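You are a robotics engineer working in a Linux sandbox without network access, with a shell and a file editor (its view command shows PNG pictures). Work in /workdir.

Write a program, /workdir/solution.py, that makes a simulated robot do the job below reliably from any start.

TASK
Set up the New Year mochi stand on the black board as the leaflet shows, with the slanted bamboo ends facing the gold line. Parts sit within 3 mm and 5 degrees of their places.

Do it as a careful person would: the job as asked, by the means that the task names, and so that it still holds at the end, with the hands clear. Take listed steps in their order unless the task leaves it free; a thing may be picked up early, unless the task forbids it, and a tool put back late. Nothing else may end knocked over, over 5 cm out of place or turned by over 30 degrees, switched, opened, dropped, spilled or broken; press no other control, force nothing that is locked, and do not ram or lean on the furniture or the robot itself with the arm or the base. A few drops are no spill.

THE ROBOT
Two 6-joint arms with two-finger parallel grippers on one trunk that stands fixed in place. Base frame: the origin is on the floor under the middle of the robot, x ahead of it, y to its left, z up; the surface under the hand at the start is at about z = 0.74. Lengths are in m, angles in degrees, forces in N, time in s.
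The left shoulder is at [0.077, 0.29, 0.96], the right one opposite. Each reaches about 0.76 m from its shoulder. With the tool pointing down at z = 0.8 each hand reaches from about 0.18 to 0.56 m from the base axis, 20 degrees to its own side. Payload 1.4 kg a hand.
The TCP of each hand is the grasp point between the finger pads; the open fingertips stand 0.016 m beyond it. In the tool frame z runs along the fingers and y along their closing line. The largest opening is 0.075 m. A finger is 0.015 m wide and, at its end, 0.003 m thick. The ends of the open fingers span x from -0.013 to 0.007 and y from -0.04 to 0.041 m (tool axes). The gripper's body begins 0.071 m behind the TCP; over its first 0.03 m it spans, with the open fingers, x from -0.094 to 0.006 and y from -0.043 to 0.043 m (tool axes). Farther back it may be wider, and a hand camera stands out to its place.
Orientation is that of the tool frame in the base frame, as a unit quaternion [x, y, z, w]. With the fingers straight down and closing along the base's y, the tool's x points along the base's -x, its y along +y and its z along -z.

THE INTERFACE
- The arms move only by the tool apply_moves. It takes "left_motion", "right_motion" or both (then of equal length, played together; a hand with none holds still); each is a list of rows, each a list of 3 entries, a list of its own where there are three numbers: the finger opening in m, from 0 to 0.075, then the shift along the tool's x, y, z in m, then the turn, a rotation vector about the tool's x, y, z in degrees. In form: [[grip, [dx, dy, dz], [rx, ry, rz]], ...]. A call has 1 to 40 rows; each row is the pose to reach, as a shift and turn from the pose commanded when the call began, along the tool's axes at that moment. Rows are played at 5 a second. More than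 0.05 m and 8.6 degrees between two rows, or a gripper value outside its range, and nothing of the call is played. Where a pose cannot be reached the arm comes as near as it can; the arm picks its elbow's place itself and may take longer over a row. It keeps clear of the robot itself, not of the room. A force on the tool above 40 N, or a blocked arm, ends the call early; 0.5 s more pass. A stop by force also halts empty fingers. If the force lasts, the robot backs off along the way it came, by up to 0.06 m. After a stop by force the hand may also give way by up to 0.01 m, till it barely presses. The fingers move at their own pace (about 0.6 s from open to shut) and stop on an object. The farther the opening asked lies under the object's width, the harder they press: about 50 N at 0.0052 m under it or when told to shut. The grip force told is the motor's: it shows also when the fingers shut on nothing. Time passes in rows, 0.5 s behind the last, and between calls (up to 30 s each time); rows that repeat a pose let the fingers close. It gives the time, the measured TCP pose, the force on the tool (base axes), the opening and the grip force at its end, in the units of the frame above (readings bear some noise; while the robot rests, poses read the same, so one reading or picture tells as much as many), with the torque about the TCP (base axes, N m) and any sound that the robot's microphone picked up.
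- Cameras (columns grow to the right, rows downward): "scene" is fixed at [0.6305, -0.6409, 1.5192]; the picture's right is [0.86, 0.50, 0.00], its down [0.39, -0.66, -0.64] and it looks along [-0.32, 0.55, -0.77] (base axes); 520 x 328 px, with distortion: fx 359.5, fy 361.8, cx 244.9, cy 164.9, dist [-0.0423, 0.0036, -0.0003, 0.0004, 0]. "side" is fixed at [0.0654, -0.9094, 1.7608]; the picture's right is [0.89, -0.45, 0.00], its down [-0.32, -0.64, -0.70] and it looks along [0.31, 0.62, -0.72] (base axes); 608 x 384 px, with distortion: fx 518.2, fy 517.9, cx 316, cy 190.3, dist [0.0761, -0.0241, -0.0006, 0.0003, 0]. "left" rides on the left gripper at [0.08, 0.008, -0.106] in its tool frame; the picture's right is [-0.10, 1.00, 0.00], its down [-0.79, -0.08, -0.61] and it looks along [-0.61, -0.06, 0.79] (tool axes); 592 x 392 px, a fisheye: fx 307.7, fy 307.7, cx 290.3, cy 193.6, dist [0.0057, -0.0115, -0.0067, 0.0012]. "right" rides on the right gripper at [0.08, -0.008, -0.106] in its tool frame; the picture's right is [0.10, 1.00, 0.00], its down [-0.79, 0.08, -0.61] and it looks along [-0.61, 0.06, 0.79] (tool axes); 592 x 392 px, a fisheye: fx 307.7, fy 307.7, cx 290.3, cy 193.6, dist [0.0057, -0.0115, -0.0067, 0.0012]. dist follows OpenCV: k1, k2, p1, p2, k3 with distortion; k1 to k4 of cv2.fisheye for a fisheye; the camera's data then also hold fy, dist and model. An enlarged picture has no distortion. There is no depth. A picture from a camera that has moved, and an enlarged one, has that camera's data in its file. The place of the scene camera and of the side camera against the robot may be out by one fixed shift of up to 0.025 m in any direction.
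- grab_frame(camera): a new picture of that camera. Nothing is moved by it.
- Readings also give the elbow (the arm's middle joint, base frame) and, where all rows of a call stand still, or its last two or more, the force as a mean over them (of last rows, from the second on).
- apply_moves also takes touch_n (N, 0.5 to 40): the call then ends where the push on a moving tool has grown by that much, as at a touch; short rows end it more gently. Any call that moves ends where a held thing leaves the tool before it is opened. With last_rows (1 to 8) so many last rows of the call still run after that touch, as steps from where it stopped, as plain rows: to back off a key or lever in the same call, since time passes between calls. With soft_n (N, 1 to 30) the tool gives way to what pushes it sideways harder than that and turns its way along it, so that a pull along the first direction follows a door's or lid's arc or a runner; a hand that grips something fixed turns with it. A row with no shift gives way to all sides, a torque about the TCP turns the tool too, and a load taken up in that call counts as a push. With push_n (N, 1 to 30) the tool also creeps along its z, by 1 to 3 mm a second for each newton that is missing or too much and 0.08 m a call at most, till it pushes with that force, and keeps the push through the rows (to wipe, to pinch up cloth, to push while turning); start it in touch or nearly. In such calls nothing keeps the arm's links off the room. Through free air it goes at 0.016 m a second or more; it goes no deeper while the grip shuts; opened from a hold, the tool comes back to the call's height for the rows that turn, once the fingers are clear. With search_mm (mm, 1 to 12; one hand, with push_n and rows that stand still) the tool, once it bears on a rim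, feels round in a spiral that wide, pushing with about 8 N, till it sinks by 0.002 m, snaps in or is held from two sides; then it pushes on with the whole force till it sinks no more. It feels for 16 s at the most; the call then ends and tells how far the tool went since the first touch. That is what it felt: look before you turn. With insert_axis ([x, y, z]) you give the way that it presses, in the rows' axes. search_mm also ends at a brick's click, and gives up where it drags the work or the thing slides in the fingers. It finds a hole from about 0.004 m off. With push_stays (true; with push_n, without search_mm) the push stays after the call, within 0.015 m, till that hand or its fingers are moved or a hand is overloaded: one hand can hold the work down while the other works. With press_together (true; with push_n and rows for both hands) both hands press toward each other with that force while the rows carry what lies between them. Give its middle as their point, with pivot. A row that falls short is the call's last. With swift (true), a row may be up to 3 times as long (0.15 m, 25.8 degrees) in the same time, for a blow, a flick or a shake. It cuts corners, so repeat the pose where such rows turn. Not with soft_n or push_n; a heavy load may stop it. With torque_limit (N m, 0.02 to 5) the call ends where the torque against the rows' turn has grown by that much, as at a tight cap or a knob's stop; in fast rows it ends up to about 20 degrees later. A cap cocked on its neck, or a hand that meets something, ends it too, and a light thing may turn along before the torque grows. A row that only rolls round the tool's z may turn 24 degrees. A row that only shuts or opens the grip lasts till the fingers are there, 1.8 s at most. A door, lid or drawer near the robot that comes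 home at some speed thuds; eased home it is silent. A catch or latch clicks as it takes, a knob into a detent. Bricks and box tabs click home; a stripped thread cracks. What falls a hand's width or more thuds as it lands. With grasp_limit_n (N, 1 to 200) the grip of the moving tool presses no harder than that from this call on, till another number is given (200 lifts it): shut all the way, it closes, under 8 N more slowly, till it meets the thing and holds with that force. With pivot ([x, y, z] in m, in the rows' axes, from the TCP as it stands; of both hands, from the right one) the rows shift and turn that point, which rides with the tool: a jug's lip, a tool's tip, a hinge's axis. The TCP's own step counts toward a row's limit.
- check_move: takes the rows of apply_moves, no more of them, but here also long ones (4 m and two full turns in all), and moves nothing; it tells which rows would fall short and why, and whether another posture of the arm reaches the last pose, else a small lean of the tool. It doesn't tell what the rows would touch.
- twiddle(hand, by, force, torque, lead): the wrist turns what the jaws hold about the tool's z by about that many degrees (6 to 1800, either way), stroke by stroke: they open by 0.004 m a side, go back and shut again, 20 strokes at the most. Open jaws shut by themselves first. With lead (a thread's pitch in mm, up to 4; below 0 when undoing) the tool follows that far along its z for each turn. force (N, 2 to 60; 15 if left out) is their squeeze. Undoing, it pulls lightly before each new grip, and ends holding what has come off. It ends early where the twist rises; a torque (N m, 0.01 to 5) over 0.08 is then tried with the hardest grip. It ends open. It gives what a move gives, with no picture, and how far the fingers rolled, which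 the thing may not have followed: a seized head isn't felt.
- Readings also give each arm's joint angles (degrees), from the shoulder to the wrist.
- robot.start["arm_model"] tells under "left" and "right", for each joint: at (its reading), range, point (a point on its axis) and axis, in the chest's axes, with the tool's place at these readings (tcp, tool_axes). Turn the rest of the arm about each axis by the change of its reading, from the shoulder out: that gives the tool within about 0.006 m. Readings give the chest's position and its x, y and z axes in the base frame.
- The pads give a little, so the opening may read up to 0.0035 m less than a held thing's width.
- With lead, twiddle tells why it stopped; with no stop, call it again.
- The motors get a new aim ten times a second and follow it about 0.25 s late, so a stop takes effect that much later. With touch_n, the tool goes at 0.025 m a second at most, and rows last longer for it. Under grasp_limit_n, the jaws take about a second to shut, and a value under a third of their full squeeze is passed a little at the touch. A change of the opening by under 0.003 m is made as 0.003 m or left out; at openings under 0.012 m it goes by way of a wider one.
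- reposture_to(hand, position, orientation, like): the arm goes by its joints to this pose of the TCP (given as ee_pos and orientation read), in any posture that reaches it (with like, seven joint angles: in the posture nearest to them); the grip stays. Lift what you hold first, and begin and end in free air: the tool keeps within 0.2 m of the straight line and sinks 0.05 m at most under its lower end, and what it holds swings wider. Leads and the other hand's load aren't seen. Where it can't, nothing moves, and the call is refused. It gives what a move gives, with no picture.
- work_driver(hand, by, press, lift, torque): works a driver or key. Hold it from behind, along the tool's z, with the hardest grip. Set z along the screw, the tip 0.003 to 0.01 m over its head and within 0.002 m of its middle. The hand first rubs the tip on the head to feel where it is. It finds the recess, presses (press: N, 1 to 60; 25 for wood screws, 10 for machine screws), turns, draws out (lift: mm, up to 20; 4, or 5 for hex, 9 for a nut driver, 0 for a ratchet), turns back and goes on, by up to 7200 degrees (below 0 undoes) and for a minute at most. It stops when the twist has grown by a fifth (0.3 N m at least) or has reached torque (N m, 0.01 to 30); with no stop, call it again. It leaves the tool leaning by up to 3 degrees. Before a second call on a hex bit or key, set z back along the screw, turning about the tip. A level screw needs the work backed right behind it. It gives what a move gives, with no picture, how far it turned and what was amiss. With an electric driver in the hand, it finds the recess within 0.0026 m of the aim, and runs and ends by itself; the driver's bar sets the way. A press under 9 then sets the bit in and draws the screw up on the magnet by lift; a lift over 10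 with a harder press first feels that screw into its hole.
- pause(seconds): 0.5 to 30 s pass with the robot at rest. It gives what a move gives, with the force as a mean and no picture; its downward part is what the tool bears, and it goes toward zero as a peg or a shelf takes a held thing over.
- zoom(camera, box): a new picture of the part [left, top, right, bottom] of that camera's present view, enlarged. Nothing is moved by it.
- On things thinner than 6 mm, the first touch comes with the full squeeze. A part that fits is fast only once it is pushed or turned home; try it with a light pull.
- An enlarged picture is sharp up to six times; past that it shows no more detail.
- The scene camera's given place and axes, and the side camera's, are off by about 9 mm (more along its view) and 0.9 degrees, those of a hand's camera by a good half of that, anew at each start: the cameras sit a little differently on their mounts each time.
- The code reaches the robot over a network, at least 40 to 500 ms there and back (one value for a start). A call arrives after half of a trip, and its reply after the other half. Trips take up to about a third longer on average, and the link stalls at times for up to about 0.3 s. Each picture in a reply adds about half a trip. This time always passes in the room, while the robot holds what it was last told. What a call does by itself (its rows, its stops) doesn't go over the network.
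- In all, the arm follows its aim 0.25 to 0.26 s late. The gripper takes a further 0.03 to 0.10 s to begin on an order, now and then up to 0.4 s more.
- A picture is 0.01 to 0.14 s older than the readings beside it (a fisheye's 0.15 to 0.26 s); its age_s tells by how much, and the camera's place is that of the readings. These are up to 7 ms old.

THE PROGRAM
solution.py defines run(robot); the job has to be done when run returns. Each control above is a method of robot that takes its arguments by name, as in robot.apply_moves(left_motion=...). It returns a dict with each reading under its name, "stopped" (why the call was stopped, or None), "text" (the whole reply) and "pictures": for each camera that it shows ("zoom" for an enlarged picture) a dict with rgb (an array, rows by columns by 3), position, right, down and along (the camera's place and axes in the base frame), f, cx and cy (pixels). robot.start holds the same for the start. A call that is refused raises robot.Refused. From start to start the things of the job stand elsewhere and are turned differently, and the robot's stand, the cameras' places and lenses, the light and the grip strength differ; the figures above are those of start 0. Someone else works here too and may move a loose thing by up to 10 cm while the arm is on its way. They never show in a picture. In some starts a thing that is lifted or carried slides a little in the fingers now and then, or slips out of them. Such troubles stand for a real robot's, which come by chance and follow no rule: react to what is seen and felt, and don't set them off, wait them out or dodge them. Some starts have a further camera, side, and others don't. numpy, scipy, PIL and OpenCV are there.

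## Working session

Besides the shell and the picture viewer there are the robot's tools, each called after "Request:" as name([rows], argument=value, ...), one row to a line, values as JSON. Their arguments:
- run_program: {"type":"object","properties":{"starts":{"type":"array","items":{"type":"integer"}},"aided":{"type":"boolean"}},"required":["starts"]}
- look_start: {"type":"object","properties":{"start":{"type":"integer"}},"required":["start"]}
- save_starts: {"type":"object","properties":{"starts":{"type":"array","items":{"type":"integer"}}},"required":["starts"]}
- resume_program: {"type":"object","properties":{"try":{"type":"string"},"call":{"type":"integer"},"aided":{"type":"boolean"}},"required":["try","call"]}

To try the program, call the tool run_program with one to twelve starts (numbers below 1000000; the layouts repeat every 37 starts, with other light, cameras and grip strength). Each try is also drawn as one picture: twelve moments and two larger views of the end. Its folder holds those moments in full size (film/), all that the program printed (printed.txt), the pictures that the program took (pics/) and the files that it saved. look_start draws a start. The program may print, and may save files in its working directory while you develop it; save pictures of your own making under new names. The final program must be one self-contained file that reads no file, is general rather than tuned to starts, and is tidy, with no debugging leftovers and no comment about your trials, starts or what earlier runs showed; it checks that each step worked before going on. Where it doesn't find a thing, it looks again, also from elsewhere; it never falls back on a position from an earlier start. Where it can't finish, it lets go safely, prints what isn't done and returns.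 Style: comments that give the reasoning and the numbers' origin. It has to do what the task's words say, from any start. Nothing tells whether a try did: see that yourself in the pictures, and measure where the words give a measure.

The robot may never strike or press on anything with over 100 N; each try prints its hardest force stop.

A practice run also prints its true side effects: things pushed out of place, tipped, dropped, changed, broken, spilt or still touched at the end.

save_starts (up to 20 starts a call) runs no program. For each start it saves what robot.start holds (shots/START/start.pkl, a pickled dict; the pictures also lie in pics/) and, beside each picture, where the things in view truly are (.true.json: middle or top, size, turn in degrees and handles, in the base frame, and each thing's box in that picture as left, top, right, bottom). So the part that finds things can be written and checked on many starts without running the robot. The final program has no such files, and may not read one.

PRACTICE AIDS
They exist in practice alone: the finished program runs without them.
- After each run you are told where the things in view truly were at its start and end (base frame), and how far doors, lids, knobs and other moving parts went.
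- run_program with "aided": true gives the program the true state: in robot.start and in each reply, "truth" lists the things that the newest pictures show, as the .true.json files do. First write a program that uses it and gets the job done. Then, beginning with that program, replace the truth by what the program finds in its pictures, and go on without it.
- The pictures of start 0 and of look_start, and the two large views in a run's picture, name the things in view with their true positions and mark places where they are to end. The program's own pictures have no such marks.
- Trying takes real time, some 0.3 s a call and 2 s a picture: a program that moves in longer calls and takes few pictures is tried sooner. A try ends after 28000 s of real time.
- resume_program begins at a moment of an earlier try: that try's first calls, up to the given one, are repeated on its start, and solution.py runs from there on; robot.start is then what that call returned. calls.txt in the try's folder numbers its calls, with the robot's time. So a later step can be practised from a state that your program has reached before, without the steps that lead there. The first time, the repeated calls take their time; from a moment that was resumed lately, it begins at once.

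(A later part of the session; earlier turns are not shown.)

View /workdir/tmp/a.png

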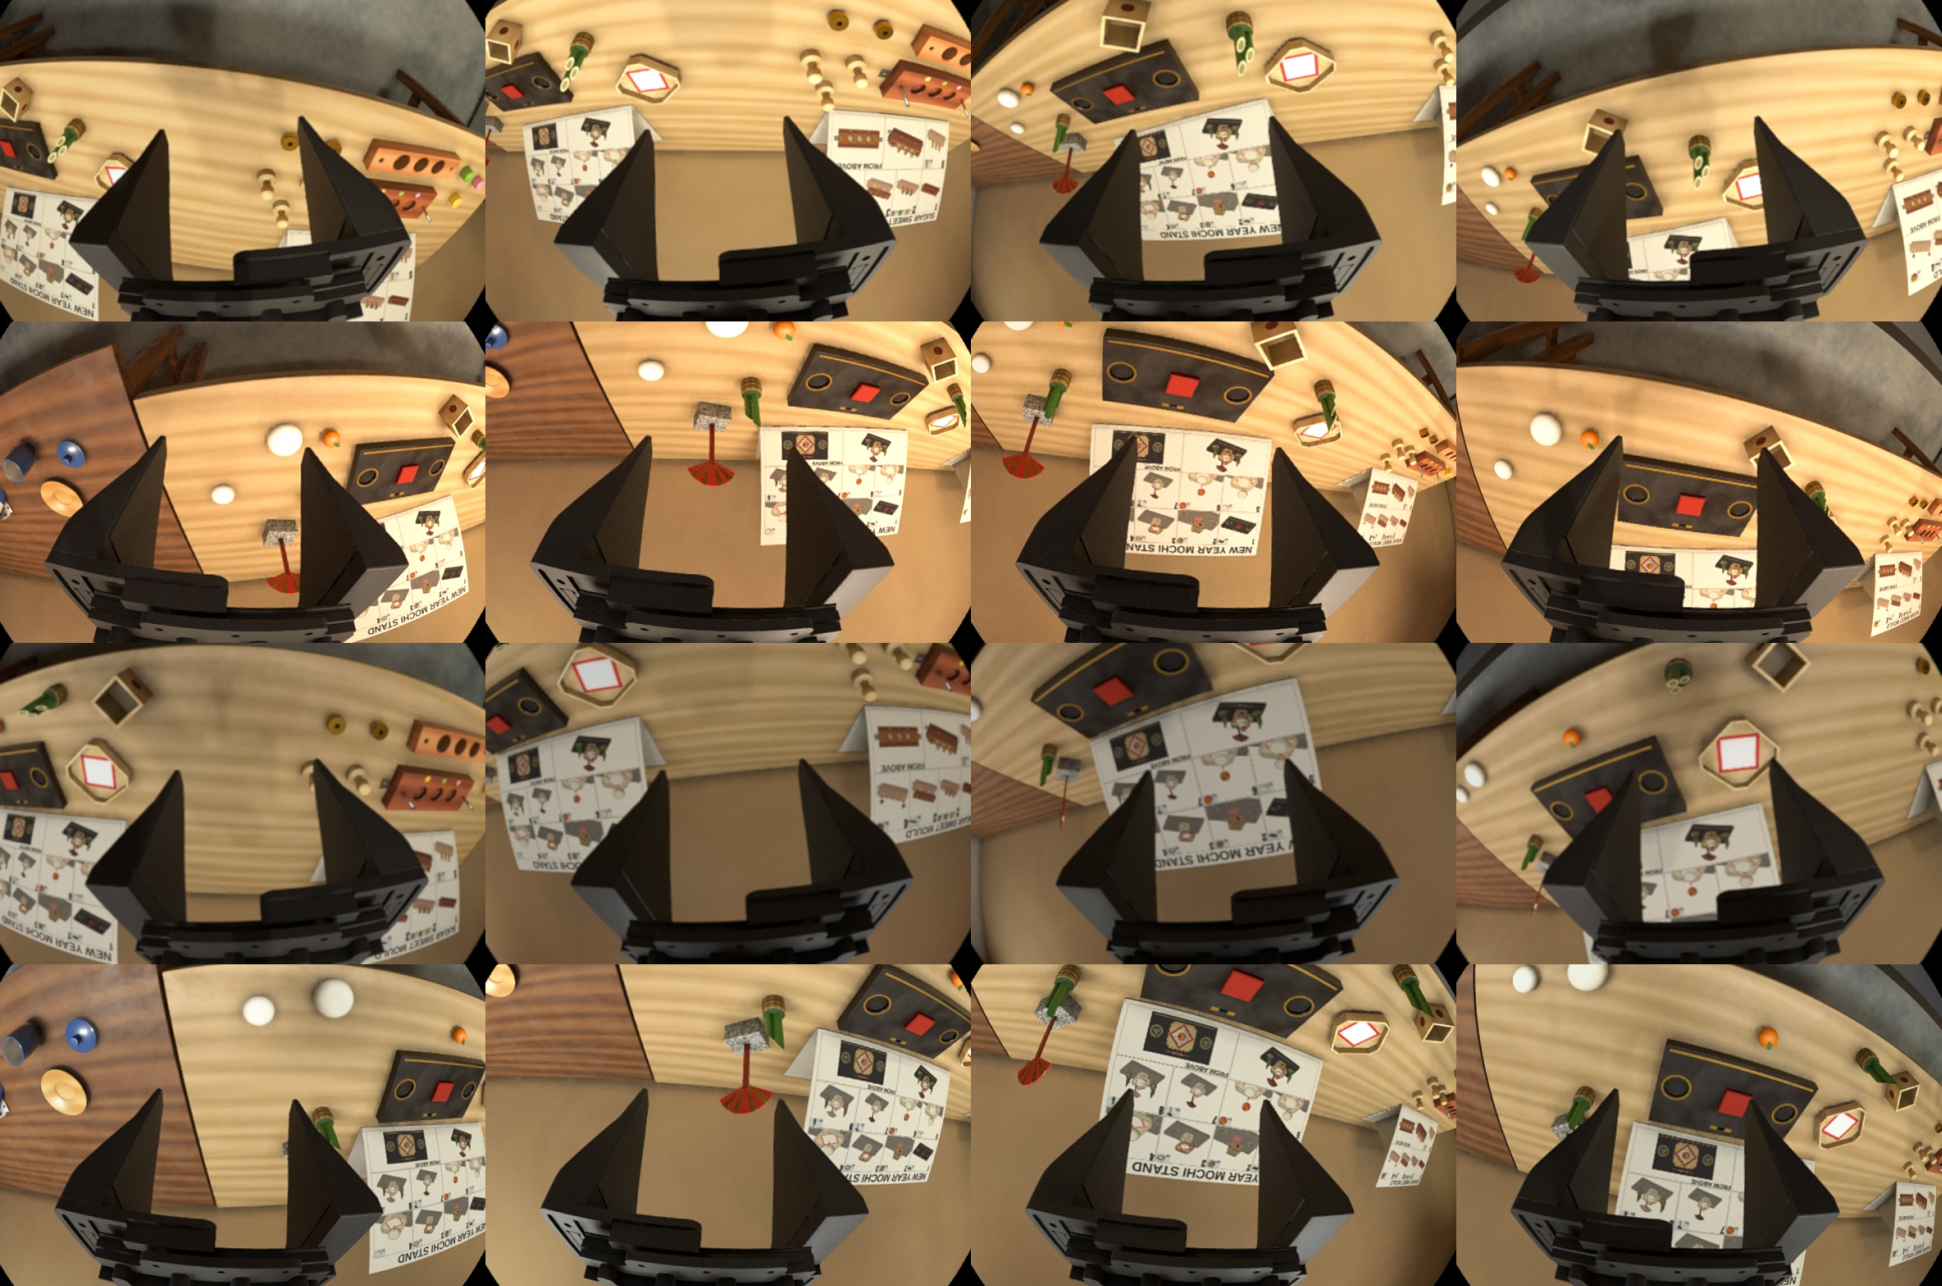

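```bash
cd /workdir; ls; wc -l src/*.py; cat src/10_geometry.py src/20_kinematics.py src/30_arm.py
```

```text
build.py
dev.py
exp
mont.py
pics
plot.py
runs
shots
solution.py
src
start0
tmp
tune.py
  161 src/10_geometry.py
   75 src/20_kinematics.py
  176 src/30_arm.py
  206 src/40_vision.py
  212 src/50_shapes.py
   45 src/60_calibration.py
  202 src/70_planning.py
 1077 total
import collections
import itertools

import cv2
import numpy as np
from scipy.spatial import ConvexHull
from scipy.spatial.transform import Rotation

MM = 0.001
DEG = np.pi / 180
TABLE_Z = 0.74
UP = np.array([0.0, 0.0, 1.0])
FAR = 0.04  # distances beyond this don't matter


class Trouble(Exception):
    """A step did not work; the text says what was seen or felt."""


# ---------------------------------------------------------------- poses and solids

def unit(v):
    return v / np.maximum(np.linalg.norm(v, axis=-1, keepdims=True), 1e-12)


def wrap(angle, period=2 * np.pi):
    return (angle + period / 2) % period - period / 2


def rotm(v):
    return Rotation.from_rotvec(v).as_matrix()


def rotv(R):
    return Rotation.from_matrix(R).as_rotvec()


def turn(axis, angle):
    """Rotation about base axis 0, 1 or 2; the angle may be an array."""
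    angle = np.asarray(angle, float)
    R = np.zeros(angle.shape + (3, 3))
    i, j = (axis + 1) % 3, (axis + 2) % 3
    R[..., axis, axis] = 1
    R[..., i, i] = R[..., j, j] = np.cos(angle)
    R[..., j, i] = np.sin(angle)
    R[..., i, j] = -R[..., j, i]
    return R


def pose(R=np.eye(3), p=(0, 0, 0)):
    p = np.asarray(p, float)
    T = np.zeros(np.broadcast_shapes(R.shape[:-2], p.shape[:-1]) + (4, 4))
    T[..., :3, :3], T[..., :3, 3], T[..., 3, 3] = R, p, 1
    return T


def standing(x, y, z, yaw=0.0):
    return pose(turn(2, yaw), (x, y, z))


def yaw_of(T):
    return np.arctan2(T[..., 1, 0] - T[..., 0, 1], T[..., 0, 0] + T[..., 1, 1])


def lean_of(T):
    return np.arccos(np.clip(T[..., 2, 2], -1, 1))


def inv(T):
    return np.linalg.inv(T)


def apply(T, P):
    return P @ np.swapaxes(T[..., :3, :3], -1, -2) + (T[:3, 3] if T.ndim == 2 else T[..., None, :3, 3])


def shifted(T, d):
    return pose(T[..., :3, :3], T[..., :3, 3] + d)


def nudged(T, d):
    """T moved by d[:3] and turned about its own origin by d[3:], both in the outer frame's axes."""
    return pose(rotm(d[..., 3:]) @ T[..., :3, :3], T[..., :3, 3] + d[..., :3])


def offset(A, B):
    """The nudge that takes pose B to pose A."""
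    R = A[..., :3, :3] @ np.swapaxes(B[..., :3, :3], -1, -2)
    v = rotv(R.reshape(-1, 3, 3)).reshape(R.shape[:-1])
    return np.concatenate([A[..., :3, 3] - B[..., :3, 3], v], -1)


class Solid:
    """A convex body, kept as its bounding planes, for lines of sight and for clearance."""

    def __init__(self, points):
        hull = ConvexHull(np.asarray(points, float))
        self.points, self.faces = hull.points, hull.simplices
        self.face_planes, self.neighbours = hull.equations, hull.neighbors
        self.planes = hull.equations[np.unique(hull.equations.round(5), axis=0, return_index=True)[1]]
        self.low, self.high = self.points.min(0), self.points.max(0)

    def distance(self, P):
        """A lower bound of the distance to the body, negative inside."""
        beyond = np.linalg.norm(np.maximum(np.maximum(self.low - P, P - self.high), 0), axis=-1)
        planes = (P @ self.planes[:, :3].T + self.planes[:, 3]).max(-1)
        return np.where(beyond > 0, np.maximum(planes, beyond), planes)

    def hides(self, eye, P, grow):
        """Which sight lines from eye to P pass through the body, grown by that much."""
        a = self.planes[:, :3] @ eye + self.planes[:, 3] - grow
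        b = (P - eye) @ self.planes[:, :3].T
        t = -a / np.where(np.abs(b) < 1e-12, 1e-12, b)
        return np.where(b <= -1e-12, t, 0).max(1, initial=0) < np.where(b > -1e-12, t, 1).min(1, initial=1)

    def outline(self, eye):
        """The edges between faces that turn toward the eye and faces that don't: ends and outward directions."""
        front = self.face_planes[:, :3] @ eye + self.face_planes[:, 3] > 0
        face, corner = np.nonzero(front[:, None] & ~front[self.neighbours])
        outward = unit(self.face_planes[face, :3] + self.face_planes[self.neighbours[face, corner], :3])
        return self.points[self.faces[face, (corner + 1) % 3]], self.points[self.faces[face, (corner + 2) % 3]], outward

    def surface(self, step):
        """Points spread over the surface, about one step apart."""
        found = []
        for a, b, c in self.points[self.faces]:
            n = int(np.ceil(max(np.linalg.norm(a - b), np.linalg.norm(b - c), np.linalg.norm(a - c)) / step * 1.5))
            i, j = np.triu_indices(n + 1)
            found.append((np.outer(i, a) + np.outer(j - i, b) + np.outer(n - j, c)) / n)
        found = np.vstack(found)
        keep = np.unique(np.floor(found / step), axis=0, return_index=True)[1]
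        return np.vstack([self.points[np.unique(self.faces)], found[keep]])


def cuboid(x, y, z):
    """A box from its three spans in mm."""
    return Solid(MM * np.array([(a, b, c) for a in x for b in y for c in z]))


def lathe(profile, centre=(0, 0), sides=12):
    """A round body about an upright axis, from (radius, height) pairs in mm."""
    angles = np.arange(sides) * 2 * np.pi / sides
    return Solid(MM * np.array([(centre[0] + r * np.cos(a), centre[1] + r * np.sin(a), z)
                                for r, z in profile for a in angles]))


def distances(points, needs, bodies):
    """For stacks of points that each need some room: the least distance to the table and to each body."""
    x, y, z = (np.ascontiguousarray(c).ravel() for c in np.moveaxis(points, -1, 0))
    needs, count = np.broadcast_to(needs, points.shape[:-1]).ravel(), points.shape[-2]
    found = np.full((len(x) // count, len(bodies) + 1), FAR)
    found[:, 0] = np.minimum((z - TABLE_Z - needs).reshape(-1, count).min(1), FAR)
    for column, (T, solids) in enumerate(bodies, 1):
        corners = apply(T, np.vstack([solid.points for solid in solids]))
        low, high = corners.min(0) - FAR - needs.max(), corners.max(0) + FAR + needs.max()
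        near = np.nonzero((y > low[1]) & (y < high[1]) & (z < high[2]) & (x > low[0]) & (x < high[0]))[0]
        local = apply(inv(T), np.c_[x[near], y[near], z[near]])
        for solid in solids:
            close = np.all(np.maximum(solid.low - local, local - solid.high) < (FAR + needs[near])[:, None], 1)
            np.minimum.at(found[:, column], near[close] // count, solid.distance(local[close]) - needs[near[close]])
    return found.reshape(points.shape[:-2] + (-1,))

# ---------------------------------------------------------------- the arm's kinematics and its errors

# Link lengths, worked out from robot.start["arm_model"].
SHOULDER_OUT, UPPER_ARM, FOREARM, WRIST_DROP = 0.020, 0.264, np.array([0.245, 0, 0.060]), 0.074
WRIST_TO_TCP = np.array([0.044, 0, 0.1663])
JOINTS = [0, 1, 3, 4, 5, 6]  # the third of the seven readings is a dummy
FINGERS_DOWN = np.diag([-1.0, 1.0, -1.0])


class Kinematics:
    """Closed-form kinematics of one arm; every method takes stacks of joint vectors or poses."""

    def __init__(self, start, side):
        model = start["arm_model"][side]
        self.sign = 1 if side == "right" else -1
        self.base = np.array([*model["point"][0][:2], model["point"][1][2] + start["chest position"][2]])
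        self.low, self.high = np.array(model["range"])[JOINTS].T * DEG

    def links(self, q):
        """The tool's pose, a point on each joint's axis, and the axes."""
        q1, q2, q3, q4, q5, q6 = np.moveaxis(q, -1, 0)
        plane = turn(2, self.sign * q1)
        pitched = plane @ turn(1, q2 + q3 + q4 - np.pi)
        shoulder = self.base + SHOULDER_OUT * plane[..., 0]
        elbow = shoulder + UPPER_ARM * (plane @ turn(1, q2))[..., 2]
        wrist = elbow + plane @ turn(1, q2 + q3 - np.pi / 2) @ FOREARM
        hand = wrist - WRIST_DROP * pitched[..., 2]
        R = pitched @ turn(0, self.sign * (np.pi / 2 - q5)) @ turn(2, -self.sign * q6) @ FINGERS_DOWN
        points = np.stack([shoulder * 0 + self.base, shoulder, elbow, wrist, hand, hand], -2)
        axes = np.stack([self.sign * plane[..., 2], plane[..., 1], plane[..., 1], plane[..., 1],
                         -self.sign * pitched[..., 0], self.sign * R[..., 2]], -2)
        return pose(R, hand + R @ WRIST_TO_TCP), points, axes

    def forward(self, q):
        return self.links(q)[0]

    def jacobian(self, q, point):
        _, points, axes = self.links(q)
        return np.vstack([np.cross(axes, point - points).T, axes.T])

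    def inverse(self, T):
        """Joint angles, elbow up; beyond reach the arm comes out straight, outside its range."""
        R = T[..., :3, :3]
        hand = T[..., :3, 3] - R @ WRIST_TO_TCP - self.base
        swing = np.arctan2(hand[..., 1], hand[..., 0])
        L = turn(2, -swing) @ R @ FINGERS_DOWN
        pitch = np.arctan2(L[..., 0, 2], L[..., 2, 2])
        side = -np.arcsin(np.clip(L[..., 1, 2], -1, 1))
        roll = np.arctan2(L[..., 1, 0], L[..., 1, 1])
        out = np.hypot(hand[..., 0], hand[..., 1]) - SHOULDER_OUT + WRIST_DROP * np.sin(pitch)
        high = hand[..., 2] + WRIST_DROP * np.cos(pitch)
        fore = np.linalg.norm(FOREARM)
        bend = np.arccos(np.clip((out ** 2 + high ** 2 - UPPER_ARM ** 2 - fore ** 2) / (2 * UPPER_ARM * fore), -1, 1))
        q2 = np.arctan2(out, high) - np.arctan2(fore * np.sin(bend), UPPER_ARM + fore * np.cos(bend))
        q3 = bend + np.arctan2(FOREARM[2], FOREARM[0])
        q3 = np.where(bend > 0, q3, -1.0)
        return np.stack([self.sign * swing, q2, q3, pitch + np.pi - q2 - q3,
                         np.pi / 2 - self.sign * side, -self.sign * roll], -1)

    def room(self, q):
        """Least angle left to a joint's end, or to the straight elbow (14 degrees), where the arm is singular."""
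        return np.minimum(np.minimum(q - self.low, self.high - q).min(-1), q[..., 2] - 20 * DEG)

    def weight_torque(self, q):
        """Torque of gravity at each joint, from rough link masses in kg; only its trend matters."""
        T, points, axes = self.links(q)
        middles = [(points[..., i, :] + points[..., i + 1, :]) / 2 for i in (1, 2, 3)]
        masses = zip((1.5, 1.0, 0.45, 0.4, 0.8), middles + [points[..., 5, :], T[..., :3, :] @ [-0.038, 0, -0.1, 1]])
        torque = np.zeros(np.shape(q))
        for n, (mass, centre) in enumerate(masses, 2):
            arms = centre[..., None, :] - points[..., :n, :]
            torque[..., :n] += (np.cross(arms, -9.81 * mass * UP) * axes[..., :n, :]).sum(-1)
        return torque



# The arm's errors, with what is known of them beforehand (mean, spread). They were identified by
# watching the board from many postures. The offsets and the camera's seat change at every start.
OFFSET, GIVE, BACKLASH, SEAT, STAND = (slice(n, n + 6) for n in range(0, 30, 6))
ERROR_MEAN = np.r_[np.zeros(6),
                   np.array([0, -0.04, -0.015, -0.19, -0.3, -0.12]) * DEG,   # per N m on the joint
                   np.array([-0.19, -0.05, 0, 0, -0.07, -0.06]) * DEG,
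                   np.zeros(6),
                   np.array([0, 0, 0, 0, -1.0 * DEG, 0])]
ERROR_SPREAD = np.r_[np.array([0.5, 0.6, 0.6, 2.5, 2.5, 2.5]) * DEG,
                     np.array([0.02, 0.02, 0.02, 0.1, 0.1, 0.1]) * DEG,
                     np.full(6, 0.07 * DEG),
                     [5 * MM] * 3, [0.5 * DEG] * 3,
                     [2 * MM] * 3, [0.3 * DEG] * 3]
STIFFNESS = np.array([80.0, 80, 80, 10, 10, 10])  # N m per radian of lag, from the force readings
OPEN = 0.075


def camera_seat(sign):
    """The hand camera in the tool frame, as the task gives it; columns: right, down, along."""
    axes = np.array([[0.0978 * sign, -0.7867, -0.6096], [0.9952, 0.0775 * sign, 0.0596 * sign], [0, -0.6125, 0.7905]])
    return pose(Rotation.from_matrix(axes).as_matrix(), (0.08, -0.008 * sign, -0.106))


class Arm:
    """Moves one arm in true joint angles, making up for its friction and for the errors of its readings."""

    def __init__(self, robot, side):
        self.robot, self.side = robot, side
        self.kin = Kinematics(robot.start, side)
        self.errors = ERROR_MEAN.copy()
        self.grip, self.load = OPEN, None
        self.read(robot.start)
        self.aim, self.way, self.astray = self.q.copy(), np.zeros(6), True

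    def read(self, reply):
        side = self.side
        self.reported = pose(Rotation.from_quat(reply[side + "_orientation"]).as_matrix(), reply[side + "_ee_pos"])
        self.width, self.squeeze = reply[side + "_gripper_width"], reply[side + "_grasp_force"]
        # Joint readings are rounded to 0.1 degrees; the tool's place, read to 0.1 mm, refines them.
        q = np.array(reply[side + "_joint angles"])[JOINTS] * DEG
        weight = 1 / np.array([1e-4] * 3 + [6e-4] * 3)
        J = np.vstack([self.kin.jacobian(q, self.reported[:3, 3]) * weight[:, None], np.eye(6) / 5e-4])
        miss = np.r_[offset(self.reported, self.kin.forward(q)) * weight, np.zeros(6)]
        self.q = q + np.linalg.lstsq(J, miss, rcond=None)[0]

    # The error model. Errors may be a stack, for the calibration's derivatives.

    def slack(self, q, lag, errors):
        """True minus read joint angles: the gears give, and take up their play, with the torque they carry."""
        torque = STIFFNESS * lag - self.kin.weight_torque(q)
        return (errors[..., OFFSET] + errors[..., GIVE] * torque
                + errors[..., BACKLASH] * np.tanh(torque / (0.002 * STIFFNESS)))

    def stand(self, errors):
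        return nudged(pose(p=self.kin.base), errors[..., STAND]) @ pose(p=-self.kin.base)

    def seat(self, errors=None):
        return nudged(camera_seat(self.kin.sign), (self.errors if errors is None else errors)[..., SEAT])

    def joints(self):
        return self.q + self.slack(self.q, self.aim - self.q, self.errors)

    def tool(self, joints=None):
        return self.stand(self.errors) @ self.kin.forward(self.joints() if joints is None else joints)

    def joints_for(self, T):
        return self.kin.inverse(inv(self.stand(self.errors)) @ T)

    def room(self, joints):
        return self.kin.room(joints - self.errors[OFFSET])

    def lag(self, q, way):
        """How far a joint that turns this way comes to rest behind its aim; measured, about 0.25 degrees scatter."""
        load = np.abs(self.kin.weight_torque(q))
        band = np.array([0.36, 0.2, 0.9, 0.8, 0.62, 0.72]) + np.array([0, 0.125, 0, 0, 1.5, 0]) * load
        return (np.array([0, -0.1, -0.2, 0, 0, 0]) + way * band) * DEG

    def aim_for(self, joints, way):
        lag = self.lag(joints, way)
        return joints - self.slack(joints, lag, self.errors) + lag

    # Motion

    def reposture(self, T):
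        """A move to an absolute pose, after which the aim is known again."""
        self.aim = self.aim_for(self.joints_for(T), 0)
        T = self.kin.forward(self.aim)
        self.read(self.robot.reposture_to(hand=self.side, position=T[:3, 3].tolist(),
                                          orientation=Rotation.from_matrix(T[:3, :3]).as_quat().tolist(),
                                          like=np.insert(self.aim / DEG, 2, 0).tolist()))
        self.way, self.astray = np.zeros(6), False

    def play(self, aims, **options):
        """Sends joint aims as rows, split to keep within a row's limits. Returns why it was stopped, if it was."""
        rows = [self.aim]
        for aim in aims:
            step = offset(self.kin.forward(aim), self.kin.forward(rows[-1]))
            parts = int(max(np.linalg.norm(step[:3]) / 0.046, np.linalg.norm(step[3:]) / (8 * DEG))) + 1
            rows += list(np.linspace(rows[-1], aim, parts + 1)[1:])
        for first in range(1, len(rows), 40):
            steps = inv(self.kin.forward(self.aim)) @ self.kin.forward(np.array(rows[first:first + 40]))
            motion = [[float(self.grip), T[:3, 3].tolist(), (rotv(T[:3, :3]) / DEG).tolist()] for T in steps]
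            reply = self.robot.apply_moves(**{self.side + "_motion": motion}, **options)
            self.read(reply)
            self.aim = rows[first:first + 40][-1]
            stopped = reply["stopped"] or ("short by" in reply["text"] and "a row fell short")
            if stopped:
                self.aim, self.way, self.astray = self.q.copy(), np.zeros(6), True
                return stopped
        return None

    def follow(self, path, rest=0):
        """Runs through true joint angles, each aim led by the lag; a joint with nothing to do is left alone."""
        if self.room(np.asarray(path)).min() < -3 * DEG:
            raise Trouble("the way leads out of the arm's reach")
        at, aim, aims = self.joints(), self.aim, []
        start, way = at, self.way
        surplus = aim - self.aim_for(at, way)  # the friction here beyond the model; it fades within a few degrees
        for goal in path:
            turns = np.abs(goal - at) > 0.04 * DEG
            surplus = np.where(turns & (np.sign(goal - at) != way), 0, surplus)
            way, at = np.where(turns, np.sign(goal - at), way), np.where(turns, goal, at)
            aim = np.where(turns, self.aim_for(goal, way) + surplus * np.exp(-np.abs(at - start) / (3 * DEG)), aim)
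            aims.append(np.clip(aim, self.kin.low + 0.1 * DEG, self.kin.high - 0.1 * DEG))
        self.way = way
        return self.play(aims + aims[-1:] * rest)

    def travel(self, corners, speed=25 * DEG, rest=3):
        """Goes through joint angles, from the first, easing in and out."""
        gone = np.r_[0, np.cumsum(np.abs(np.diff(corners, axis=0) * (1, 1, 1, 0.7, 0.7, 0.7)).max(1))]
        along = gone[-1] * eased(int(gone[-1] / speed * 5) + 2)
        return self.follow(np.array([np.interp(along, gone, angles) for angles in np.transpose(corners)]).T, rest)

    def line(self, T, speed=0.1, rest=2):
        return self.follow(self.joints_for(between(self.tool(), T, speed)), rest)

    def nudge(self, goal, point, tolerance):
        """One small correction of the tool, judged at a point of it. Every joint that moves adds its scatter,
        twice as much if it has to reverse, so the set of joints that promises the least error is taken."""
        at, tool = self.joints(), self.tool()
        miss = offset(goal @ pose(p=point), tool @ pose(p=point)) / tolerance
        J = self.kin.jacobian(at, apply(self.kin.forward(at), point)) / tolerance[:, None]
        best, least = None, np.inf
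        for chosen in itertools.product((0, 1), repeat=6):
            if any(chosen):
                step = np.linalg.lstsq(J * chosen, miss, rcond=None)[0]
                scatter = chosen * np.where(np.sign(step) == self.way, 0.12, 0.24) * DEG * (1, 1.5, 1.5, 1, 1, 1)
                cost = np.sum((miss - J @ step) ** 2) + np.sum((J * scatter) ** 2)
                if cost < least:
                    best, least = step, cost
        return self.follow([at + best], rest=3)

    def settle(self, goal, point, tolerance, tries=6):
        """Corrects until the point is within the tolerances (three shifts, three turns) of its goal."""
        for _ in range(tries):
            if np.all(np.abs(offset(goal @ pose(p=point), self.tool() @ pose(p=point))) < tolerance):
                break
            self.nudge(goal, point, tolerance)

    def set_grip(self, opening, rows=2, **options):
        self.grip = opening
        return self.play([self.aim] * rows, **options)


def eased(rows):
    share = np.linspace(0, 1, rows + 1)[1:]
    return (share + share ** 2 * (3 - 2 * share)) / 2


def between(A, B, speed):
    """Poses on the straight way from A to B, five a second, easing in and out."""
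    step = offset(B, A)
    rows = int(max(np.linalg.norm(step[:3]) / speed, np.linalg.norm(step[3:]) / (25 * DEG)) * 5) + 2
    return nudged(A, eased(rows)[:, None] * step)
```

```bash
cd /workdir; cat src/40_vision.py src/60_calibration.py
```

```text
# ---------------------------------------------------------------- pictures, and fitting a shape's edges to them

# How the logarithm of (red, green, blue) changes from outside an edge to inside it. Ratios of
# colours don't change with the light, the exposure or the camera's colour cast.
LIGHT, DARK, RED, GREEN, WARM, COOL, PALE, ANY = range(8)
CONTRAST = np.array([[0.4, 0.4, 0.2], [-0.4, -0.4, -0.2], [1.2, -1.2, 0], [-1.5, 1.5, 0],
                     [1, 0, -1], [-1, 0, 1], [-0.4, 0, 1.1], [0, 0, 0]])
GAMMA = 1.7  # with this, blurred edges lie where they should


class View:
    """A picture with its lens, the camera's pose, and the things that may stand in the way."""

    def __init__(self, picture, camera, screens=()):
        self.rgb = np.asarray(picture["rgb"])
        self.camera, self.eye, self.screens = camera, camera[:3, 3], list(screens)
        self.f = np.array([picture["f"], picture.get("fy", picture["f"])])
        self.centre = np.array([picture["cx"], picture["cy"]])
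        self.dist = np.r_[picture.get("dist", []), np.zeros(5)][:5]
        self.fisheye = picture.get("model") == "fisheye"
        self.blurred = {0: (self.rgb.astype(np.float32) / 255) ** GAMMA}

    def distortion(self, r):
        k = self.dist
        return np.polyval([k[3], k[2], k[1], k[0], 1] if self.fisheye else [k[4], k[1], k[0], 1], np.minimum(r * r, 2))

    def project(self, P):
        C = (P - self.eye) @ self.camera[:3, :3]
        side = np.hypot(C[..., 0], C[..., 1]) + 1e-12
        r = np.arctan2(side, C[..., 2]) if self.fisheye else side / np.maximum(C[..., 2], 1e-4)
        return C[..., :2] * (r * self.distortion(r) / side)[..., None] * self.f + self.centre

    def rays(self, uv):
        xy = (uv - self.centre) / self.f
        r = seen = np.linalg.norm(xy, axis=-1, keepdims=True)
        for _ in range(6):
            r = seen / self.distortion(r)
        angle = r if self.fisheye else np.arctan(r)
        return np.concatenate([unit(xy) * np.sin(angle), np.cos(angle)], -1) @ self.camera[:3, :3].T

    def on_level(self, uv, z):
        rays = self.rays(uv)
        return self.eye + rays * (z - self.eye[2]) / np.minimum(rays[..., 2:], -1e-3)

    def shows(self, P, ignore=None):
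        """Which points lie in the picture (a fisheye's is a disc of 57 degrees) with nothing known before them."""
        uv, size = self.project(P), self.rgb.shape[1::-1]
        shown = np.all((uv > 3) & (uv < np.array(size) - 4), -1)
        shown &= unit(P - self.eye) @ self.camera[:3, 2] > np.cos(57 * DEG)
        for owner, T, solids, grow in self.screens:
            if owner is not ignore and shown.any():
                back = inv(T)
                for solid in solids:
                    shown[shown] = ~solid.hides(apply(back, self.eye), apply(back, P[shown]), grow)
        return shown

    def colours(self, uv, blur=0):
        """Linear colours at an array (rows, columns, 2) of pixels, from the picture blurred by 0, 1, 2, 4... pixels."""
        level = 0 if blur < 0.7 else 2 ** int(round(np.log2(max(blur, 1))))
        if level not in self.blurred:
            self.blurred[level] = cv2.GaussianBlur(self.blurred[0], None, level)
        return cv2.remap(self.blurred[level], uv.astype(np.float32), None, cv2.INTER_LINEAR,
                         borderMode=cv2.BORDER_REPLICATE)


def logs(colours):
    return np.log(colours + 0.012) / GAMMA  # the floor keeps the grain of black areas down


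def edge_points(a, b, outward, kind, step):
    """Points one step apart along the lines from a to b; each row: place, direction, outward direction, kind."""
    lengths = np.linalg.norm(b - a, axis=1)
    ends = np.cumsum(lengths)
    along = np.arange(step / 2, lengths.sum(), step)
    i = np.searchsorted(ends, along)
    direction = unit(b - a)[i]
    return np.c_[b[i] - direction * (ends[i] - along)[:, None], direction, outward[i], np.full(len(i), kind)]


def figure(corners, kind, step=2, hollow=False):
    """The border of a flat convex figure, given in mm; the kind tells how its inside (or, if hollow, its outside) looks."""
    a = np.asarray(corners, float) * MM
    b = np.roll(a, -1, 0)
    away, along = a - a.mean(0), unit(b - a)
    outward = unit(away - along * (away * along).sum(1)[:, None])
    return edge_points(a, b, -outward if hollow else outward, kind, step * MM)


def rectangle(x, y, z):
    return [(x[0], y[0], z), (x[1], y[0], z), (x[1], y[1], z), (x[0], y[1], z)]


def ellipse(centre, u, v, sides=48):
    angles = np.arange(sides)[:, None] * 2 * np.pi / sides
    return centre + np.cos(angles) * u + np.sin(angles) * v


class Shape:
    """What a thing looks like: painted or sharp edges, bodies whose outlines show, and the solids it is made of."""

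    def __init__(self, solids, marks=(), outlines=(), step=2):
        self.solids, self.outlines, self.step = solids, outlines, step * MM
        self.marks = np.vstack([np.zeros((0, 10)), *marks])
        self.corners = np.vstack([solid.points for solid in solids])

    def edges(self, view, T):
        """The edge points that the view should show, if the shape stands at T; in the outer frame."""
        eye = apply(inv(T), view.eye)
        E = np.vstack([self.marks[:0]] + [edge_points(*body.outline(eye), kind, self.step) for body, kind in self.outlines])
        E = E[(E[:, 2] > self.corners[:, 2].min() + 0.1 * MM) | (E[:, 8] > -0.2)]  # a foot is lost in its shadow
        E[(E[:, 9] == PALE) & (E[:, 8] < -0.15), 9] = LIGHT  # a white underside takes on the colour below it
        E = np.vstack([self.marks, E])
        for solid in self.solids:
            E = E[~solid.hides(eye, E[:, :3], -0.15 * MM)]
        E = np.c_[apply(T, E[:, :3]), E[:, 3:6] @ T[:3, :3].T, E[:, 6:9] @ T[:3, :3].T, E[:, 9]]
        return E[view.shows(E[:, :3], self)]


class Sighting:
    """The picture's profiles across a shape's expected edges, and how the edges would shift with its pose."""
    TAPS = np.arange(-16, 17)

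    def __init__(self, view, shape, T, reach):
        E = shape.edges(view, T)
        P, self.kind = E[:, :3], E[:, 9].astype(int)
        self.uv = view.project(P)
        shift = np.stack([view.project(P + d) - self.uv for d in np.eye(3) * 1e-5], -1) * 1e5
        along = unit(np.einsum("nij,nj->ni", shift, E[:, 3:6]))
        across = along[:, ::-1] * [-1, 1]
        self.across = across * np.sign(np.einsum("ni,nij,nj->n", across, shift, E[:, 6:9]) + 1e-9)[:, None]
        gain = np.einsum("ni,nij->nj", self.across, shift)
        self.J = np.c_[gain, np.cross(P - T[:3, 3], gain)]
        self.count = len(E)
        if self.count < 12:
            return
        self.step = max(0.5, 2.5 * np.sqrt(np.mean(np.sum((self.J * reach) ** 2, 1))) / 14)
        taps = self.uv[:, None] + self.TAPS[:, None] * self.step * self.across[:, None]
        self.profile = sum(view.colours(taps + k * self.step * 2 * along[:, None], 0.7 * self.step) for k in (-1, 0, 1)) / 3
        change = self.slope(logs(self.profile))
        wanted = np.einsum("ntc,nc->nt", change, CONTRAST[self.kind])
        other = np.linalg.norm(change, axis=2) * np.where(self.kind == ANY, 0.6, 0.12)[:, None]
        self.strength = np.maximum(wanted, other)  # an edge of another kind counts too, but far less

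    @staticmethod
    def slope(values):
        return values[:, :-4] + values[:, 1:-3] / 2 - values[:, 3:-1] / 2 - values[:, 4:]

    def vote(self, nudges):
        """How well each nudge of the pose lays the edges on changes of the right kind."""
        merit = self.strength / (self.strength + 0.25)
        taps = np.clip(np.rint(self.J @ nudges.T / self.step).astype(int) + 14, 0, 28)
        return np.take_along_axis(merit, taps, 1).mean(0)

    def nearest(self):
        """For each point: the offset of the best edge near it, in pixels, and how clear that edge is (0 to 1)."""
        s, rows = self.strength, np.arange(self.count)
        peak = np.zeros(s.shape, bool)
        peak[:, 2:-2] = (s[:, 2:-2] >= s[:, 1:-3]) & (s[:, 2:-2] > s[:, 3:-1])
        rank = peak * np.sqrt(s) * np.exp(-(self.TAPS[2:-2] / 8.0) ** 2)
        j = np.clip(rank.argmax(1), 2, 26)
        clear = np.clip(s[rows, j] * peak[rows, j] / 0.15 - 0.2, 0, 1)
        # The logarithm draws an edge toward its dark side, so its exact place comes from the linear colours.
        change = self.slope(self.profile)
        linear = np.einsum("ntc,nc->nt", change, change[rows, j])
        for _ in range(2):
            j = np.clip(j + np.argmax([linear[rows, j + k] for k in (-1, 0, 1)], 0) - 1, 1, 27)
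        a, b, c = (linear[rows, j + k] for k in (-1, 0, 1))
        return (j - 14 + np.clip((a - c) / np.minimum(2 * (a - 2 * b + c), -1e-12), -1, 1)) * self.step, clear


Fit = collections.namedtuple("Fit", "pose information quality count")
TRIALS = np.random.default_rng(0).normal(size=(1500, 6)) * np.linspace(0, 1.3, 1500)[:, None] ** 0.3


def fit(views, shape, T, spread, reach=None):
    """The shape's pose, from a guess that is off by about the spread (three shifts, three turns).
    Votes over random nudges find the right edges; robust least squares then lays the shape on them.
    The quality is the share of the expected edge points that have a clear edge within a pixel."""
    guess, prior = T, np.diag(1 / np.square(spread))
    reach = np.array(spread if reach is None else reach, float)
    fine_rounds = 0
    while fine_rounds < 3:
        sightings = [s for s in (Sighting(view, shape, T, reach) for view in views) if s.count >= 12]
        if not sightings:
            return Fit(T, np.zeros((6, 6)), 0.0, 0)
        step = max(s.step for s in sightings)
        if step > 0.5:
            nudges = TRIALS * reach
            strayed = (offset(T, guess) + nudges) / spread
            votes = sum(s.vote(nudges) for s in sightings) / len(sightings) - 0.002 * np.sum(strayed ** 2, 1)
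            T = nudged(T, nudges[np.argsort(votes)[-5:]].mean(0))
        if step < 1.2:
            J = np.vstack([s.J for s in sightings])
            found, clear = np.hstack([s.nearest() for s in sightings]) if step <= 0.5 else (None, None)
            if found is not None:
                fine_rounds += 1
                d = np.zeros(6)
                for scale in (3, 2, 1.4, 1, 1)[2 * (fine_rounds > 1):]:
                    weight = clear / (1 + ((found - J @ d) / scale) ** 2) ** 2
                    information = J.T @ (J * weight[:, None])
                    d = np.linalg.solve(information + prior, J.T @ (weight * found) - prior @ offset(T, guess))
                T = nudged(T, d)
        reach *= 0.5
    return Fit(T, information, float(np.mean(clear * (np.abs(found - J @ d) < 1))), len(J))


# ---------------------------------------------------------------- calibration

FINGERTIPS = np.array([0, 0, 0.012])


class Calibration:
    """Finds both arms' errors and the board's place together, from pictures of the board and of the fingers."""

    def __init__(self, arms):
        self.arms = arms
        self.records = {arm: [] for arm in arms}
        self.tips = {}

    def add(self, arm, view, found):
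        # Edges are good to about 0.5 pixels; the error model itself to 0.25 mm and 0.05 degrees.
        noise = np.linalg.inv(found.information / 0.5 ** 2 + np.eye(6)) + np.diag([0.25 * MM] * 3 + [0.05 * DEG] * 3) ** 2
        self.records[arm].append((arm.q, arm.aim - arm.q, view.camera, found.pose,
                                  np.linalg.cholesky(np.linalg.inv(noise)).T))

    def misfit(self, arm, errors, board):
        """Weighted differences between what the arm saw and what it should have; errors and board are stacks."""
        parts = [(errors - ERROR_MEAN) / ERROR_SPREAD]
        seat = arm.seat(errors)
        if arm in self.tips:
            parts.append((apply(seat, self.tips[arm][None])[:, 0] - FINGERTIPS) / (0.3 * MM))
        if self.records[arm]:
            q, lag, assumed, seen, weights = map(np.array, zip(*self.records[arm]))
            cameras = arm.stand(errors)[:, None] @ arm.kin.forward(q + arm.slack(q, lag, errors[:, None])) @ seat[:, None]
            miss = np.einsum("nij,knj->kni", weights, offset(assumed @ inv(cameras) @ board[:, None], seen))
            parts.append(miss.reshape(len(errors), -1))
        return np.hstack(parts)

    def solve(self, board):
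        """Updates the arms' errors and returns the board's pose."""
        x = np.r_[self.arms[0].errors, self.arms[1].errors, board[:2, 3], yaw_of(board)]
        scale = np.r_[ERROR_SPREAD, ERROR_SPREAD, 0.01, 0.01, 0.05]
        for _ in range(4):
            X = x + np.vstack([np.zeros(len(x)), np.diag(scale) * 1e-3])
            boards = pose(turn(2, X[:, -1]), np.c_[X[:, -3:-1], np.full(len(X), board[2, 3])])
            R = np.hstack([self.misfit(arm, errors, boards) for arm, errors in zip(self.arms, np.split(X[:, :-3], 2, 1))])
            x = x - scale * np.linalg.lstsq((R[1:] - R[0]).T * 1e3, R[0], rcond=None)[0]
        self.arms[0].errors, self.arms[1].errors = np.split(x[:-3], 2)
        return standing(x[-3], x[-2], board[2, 3], x[-1])
```

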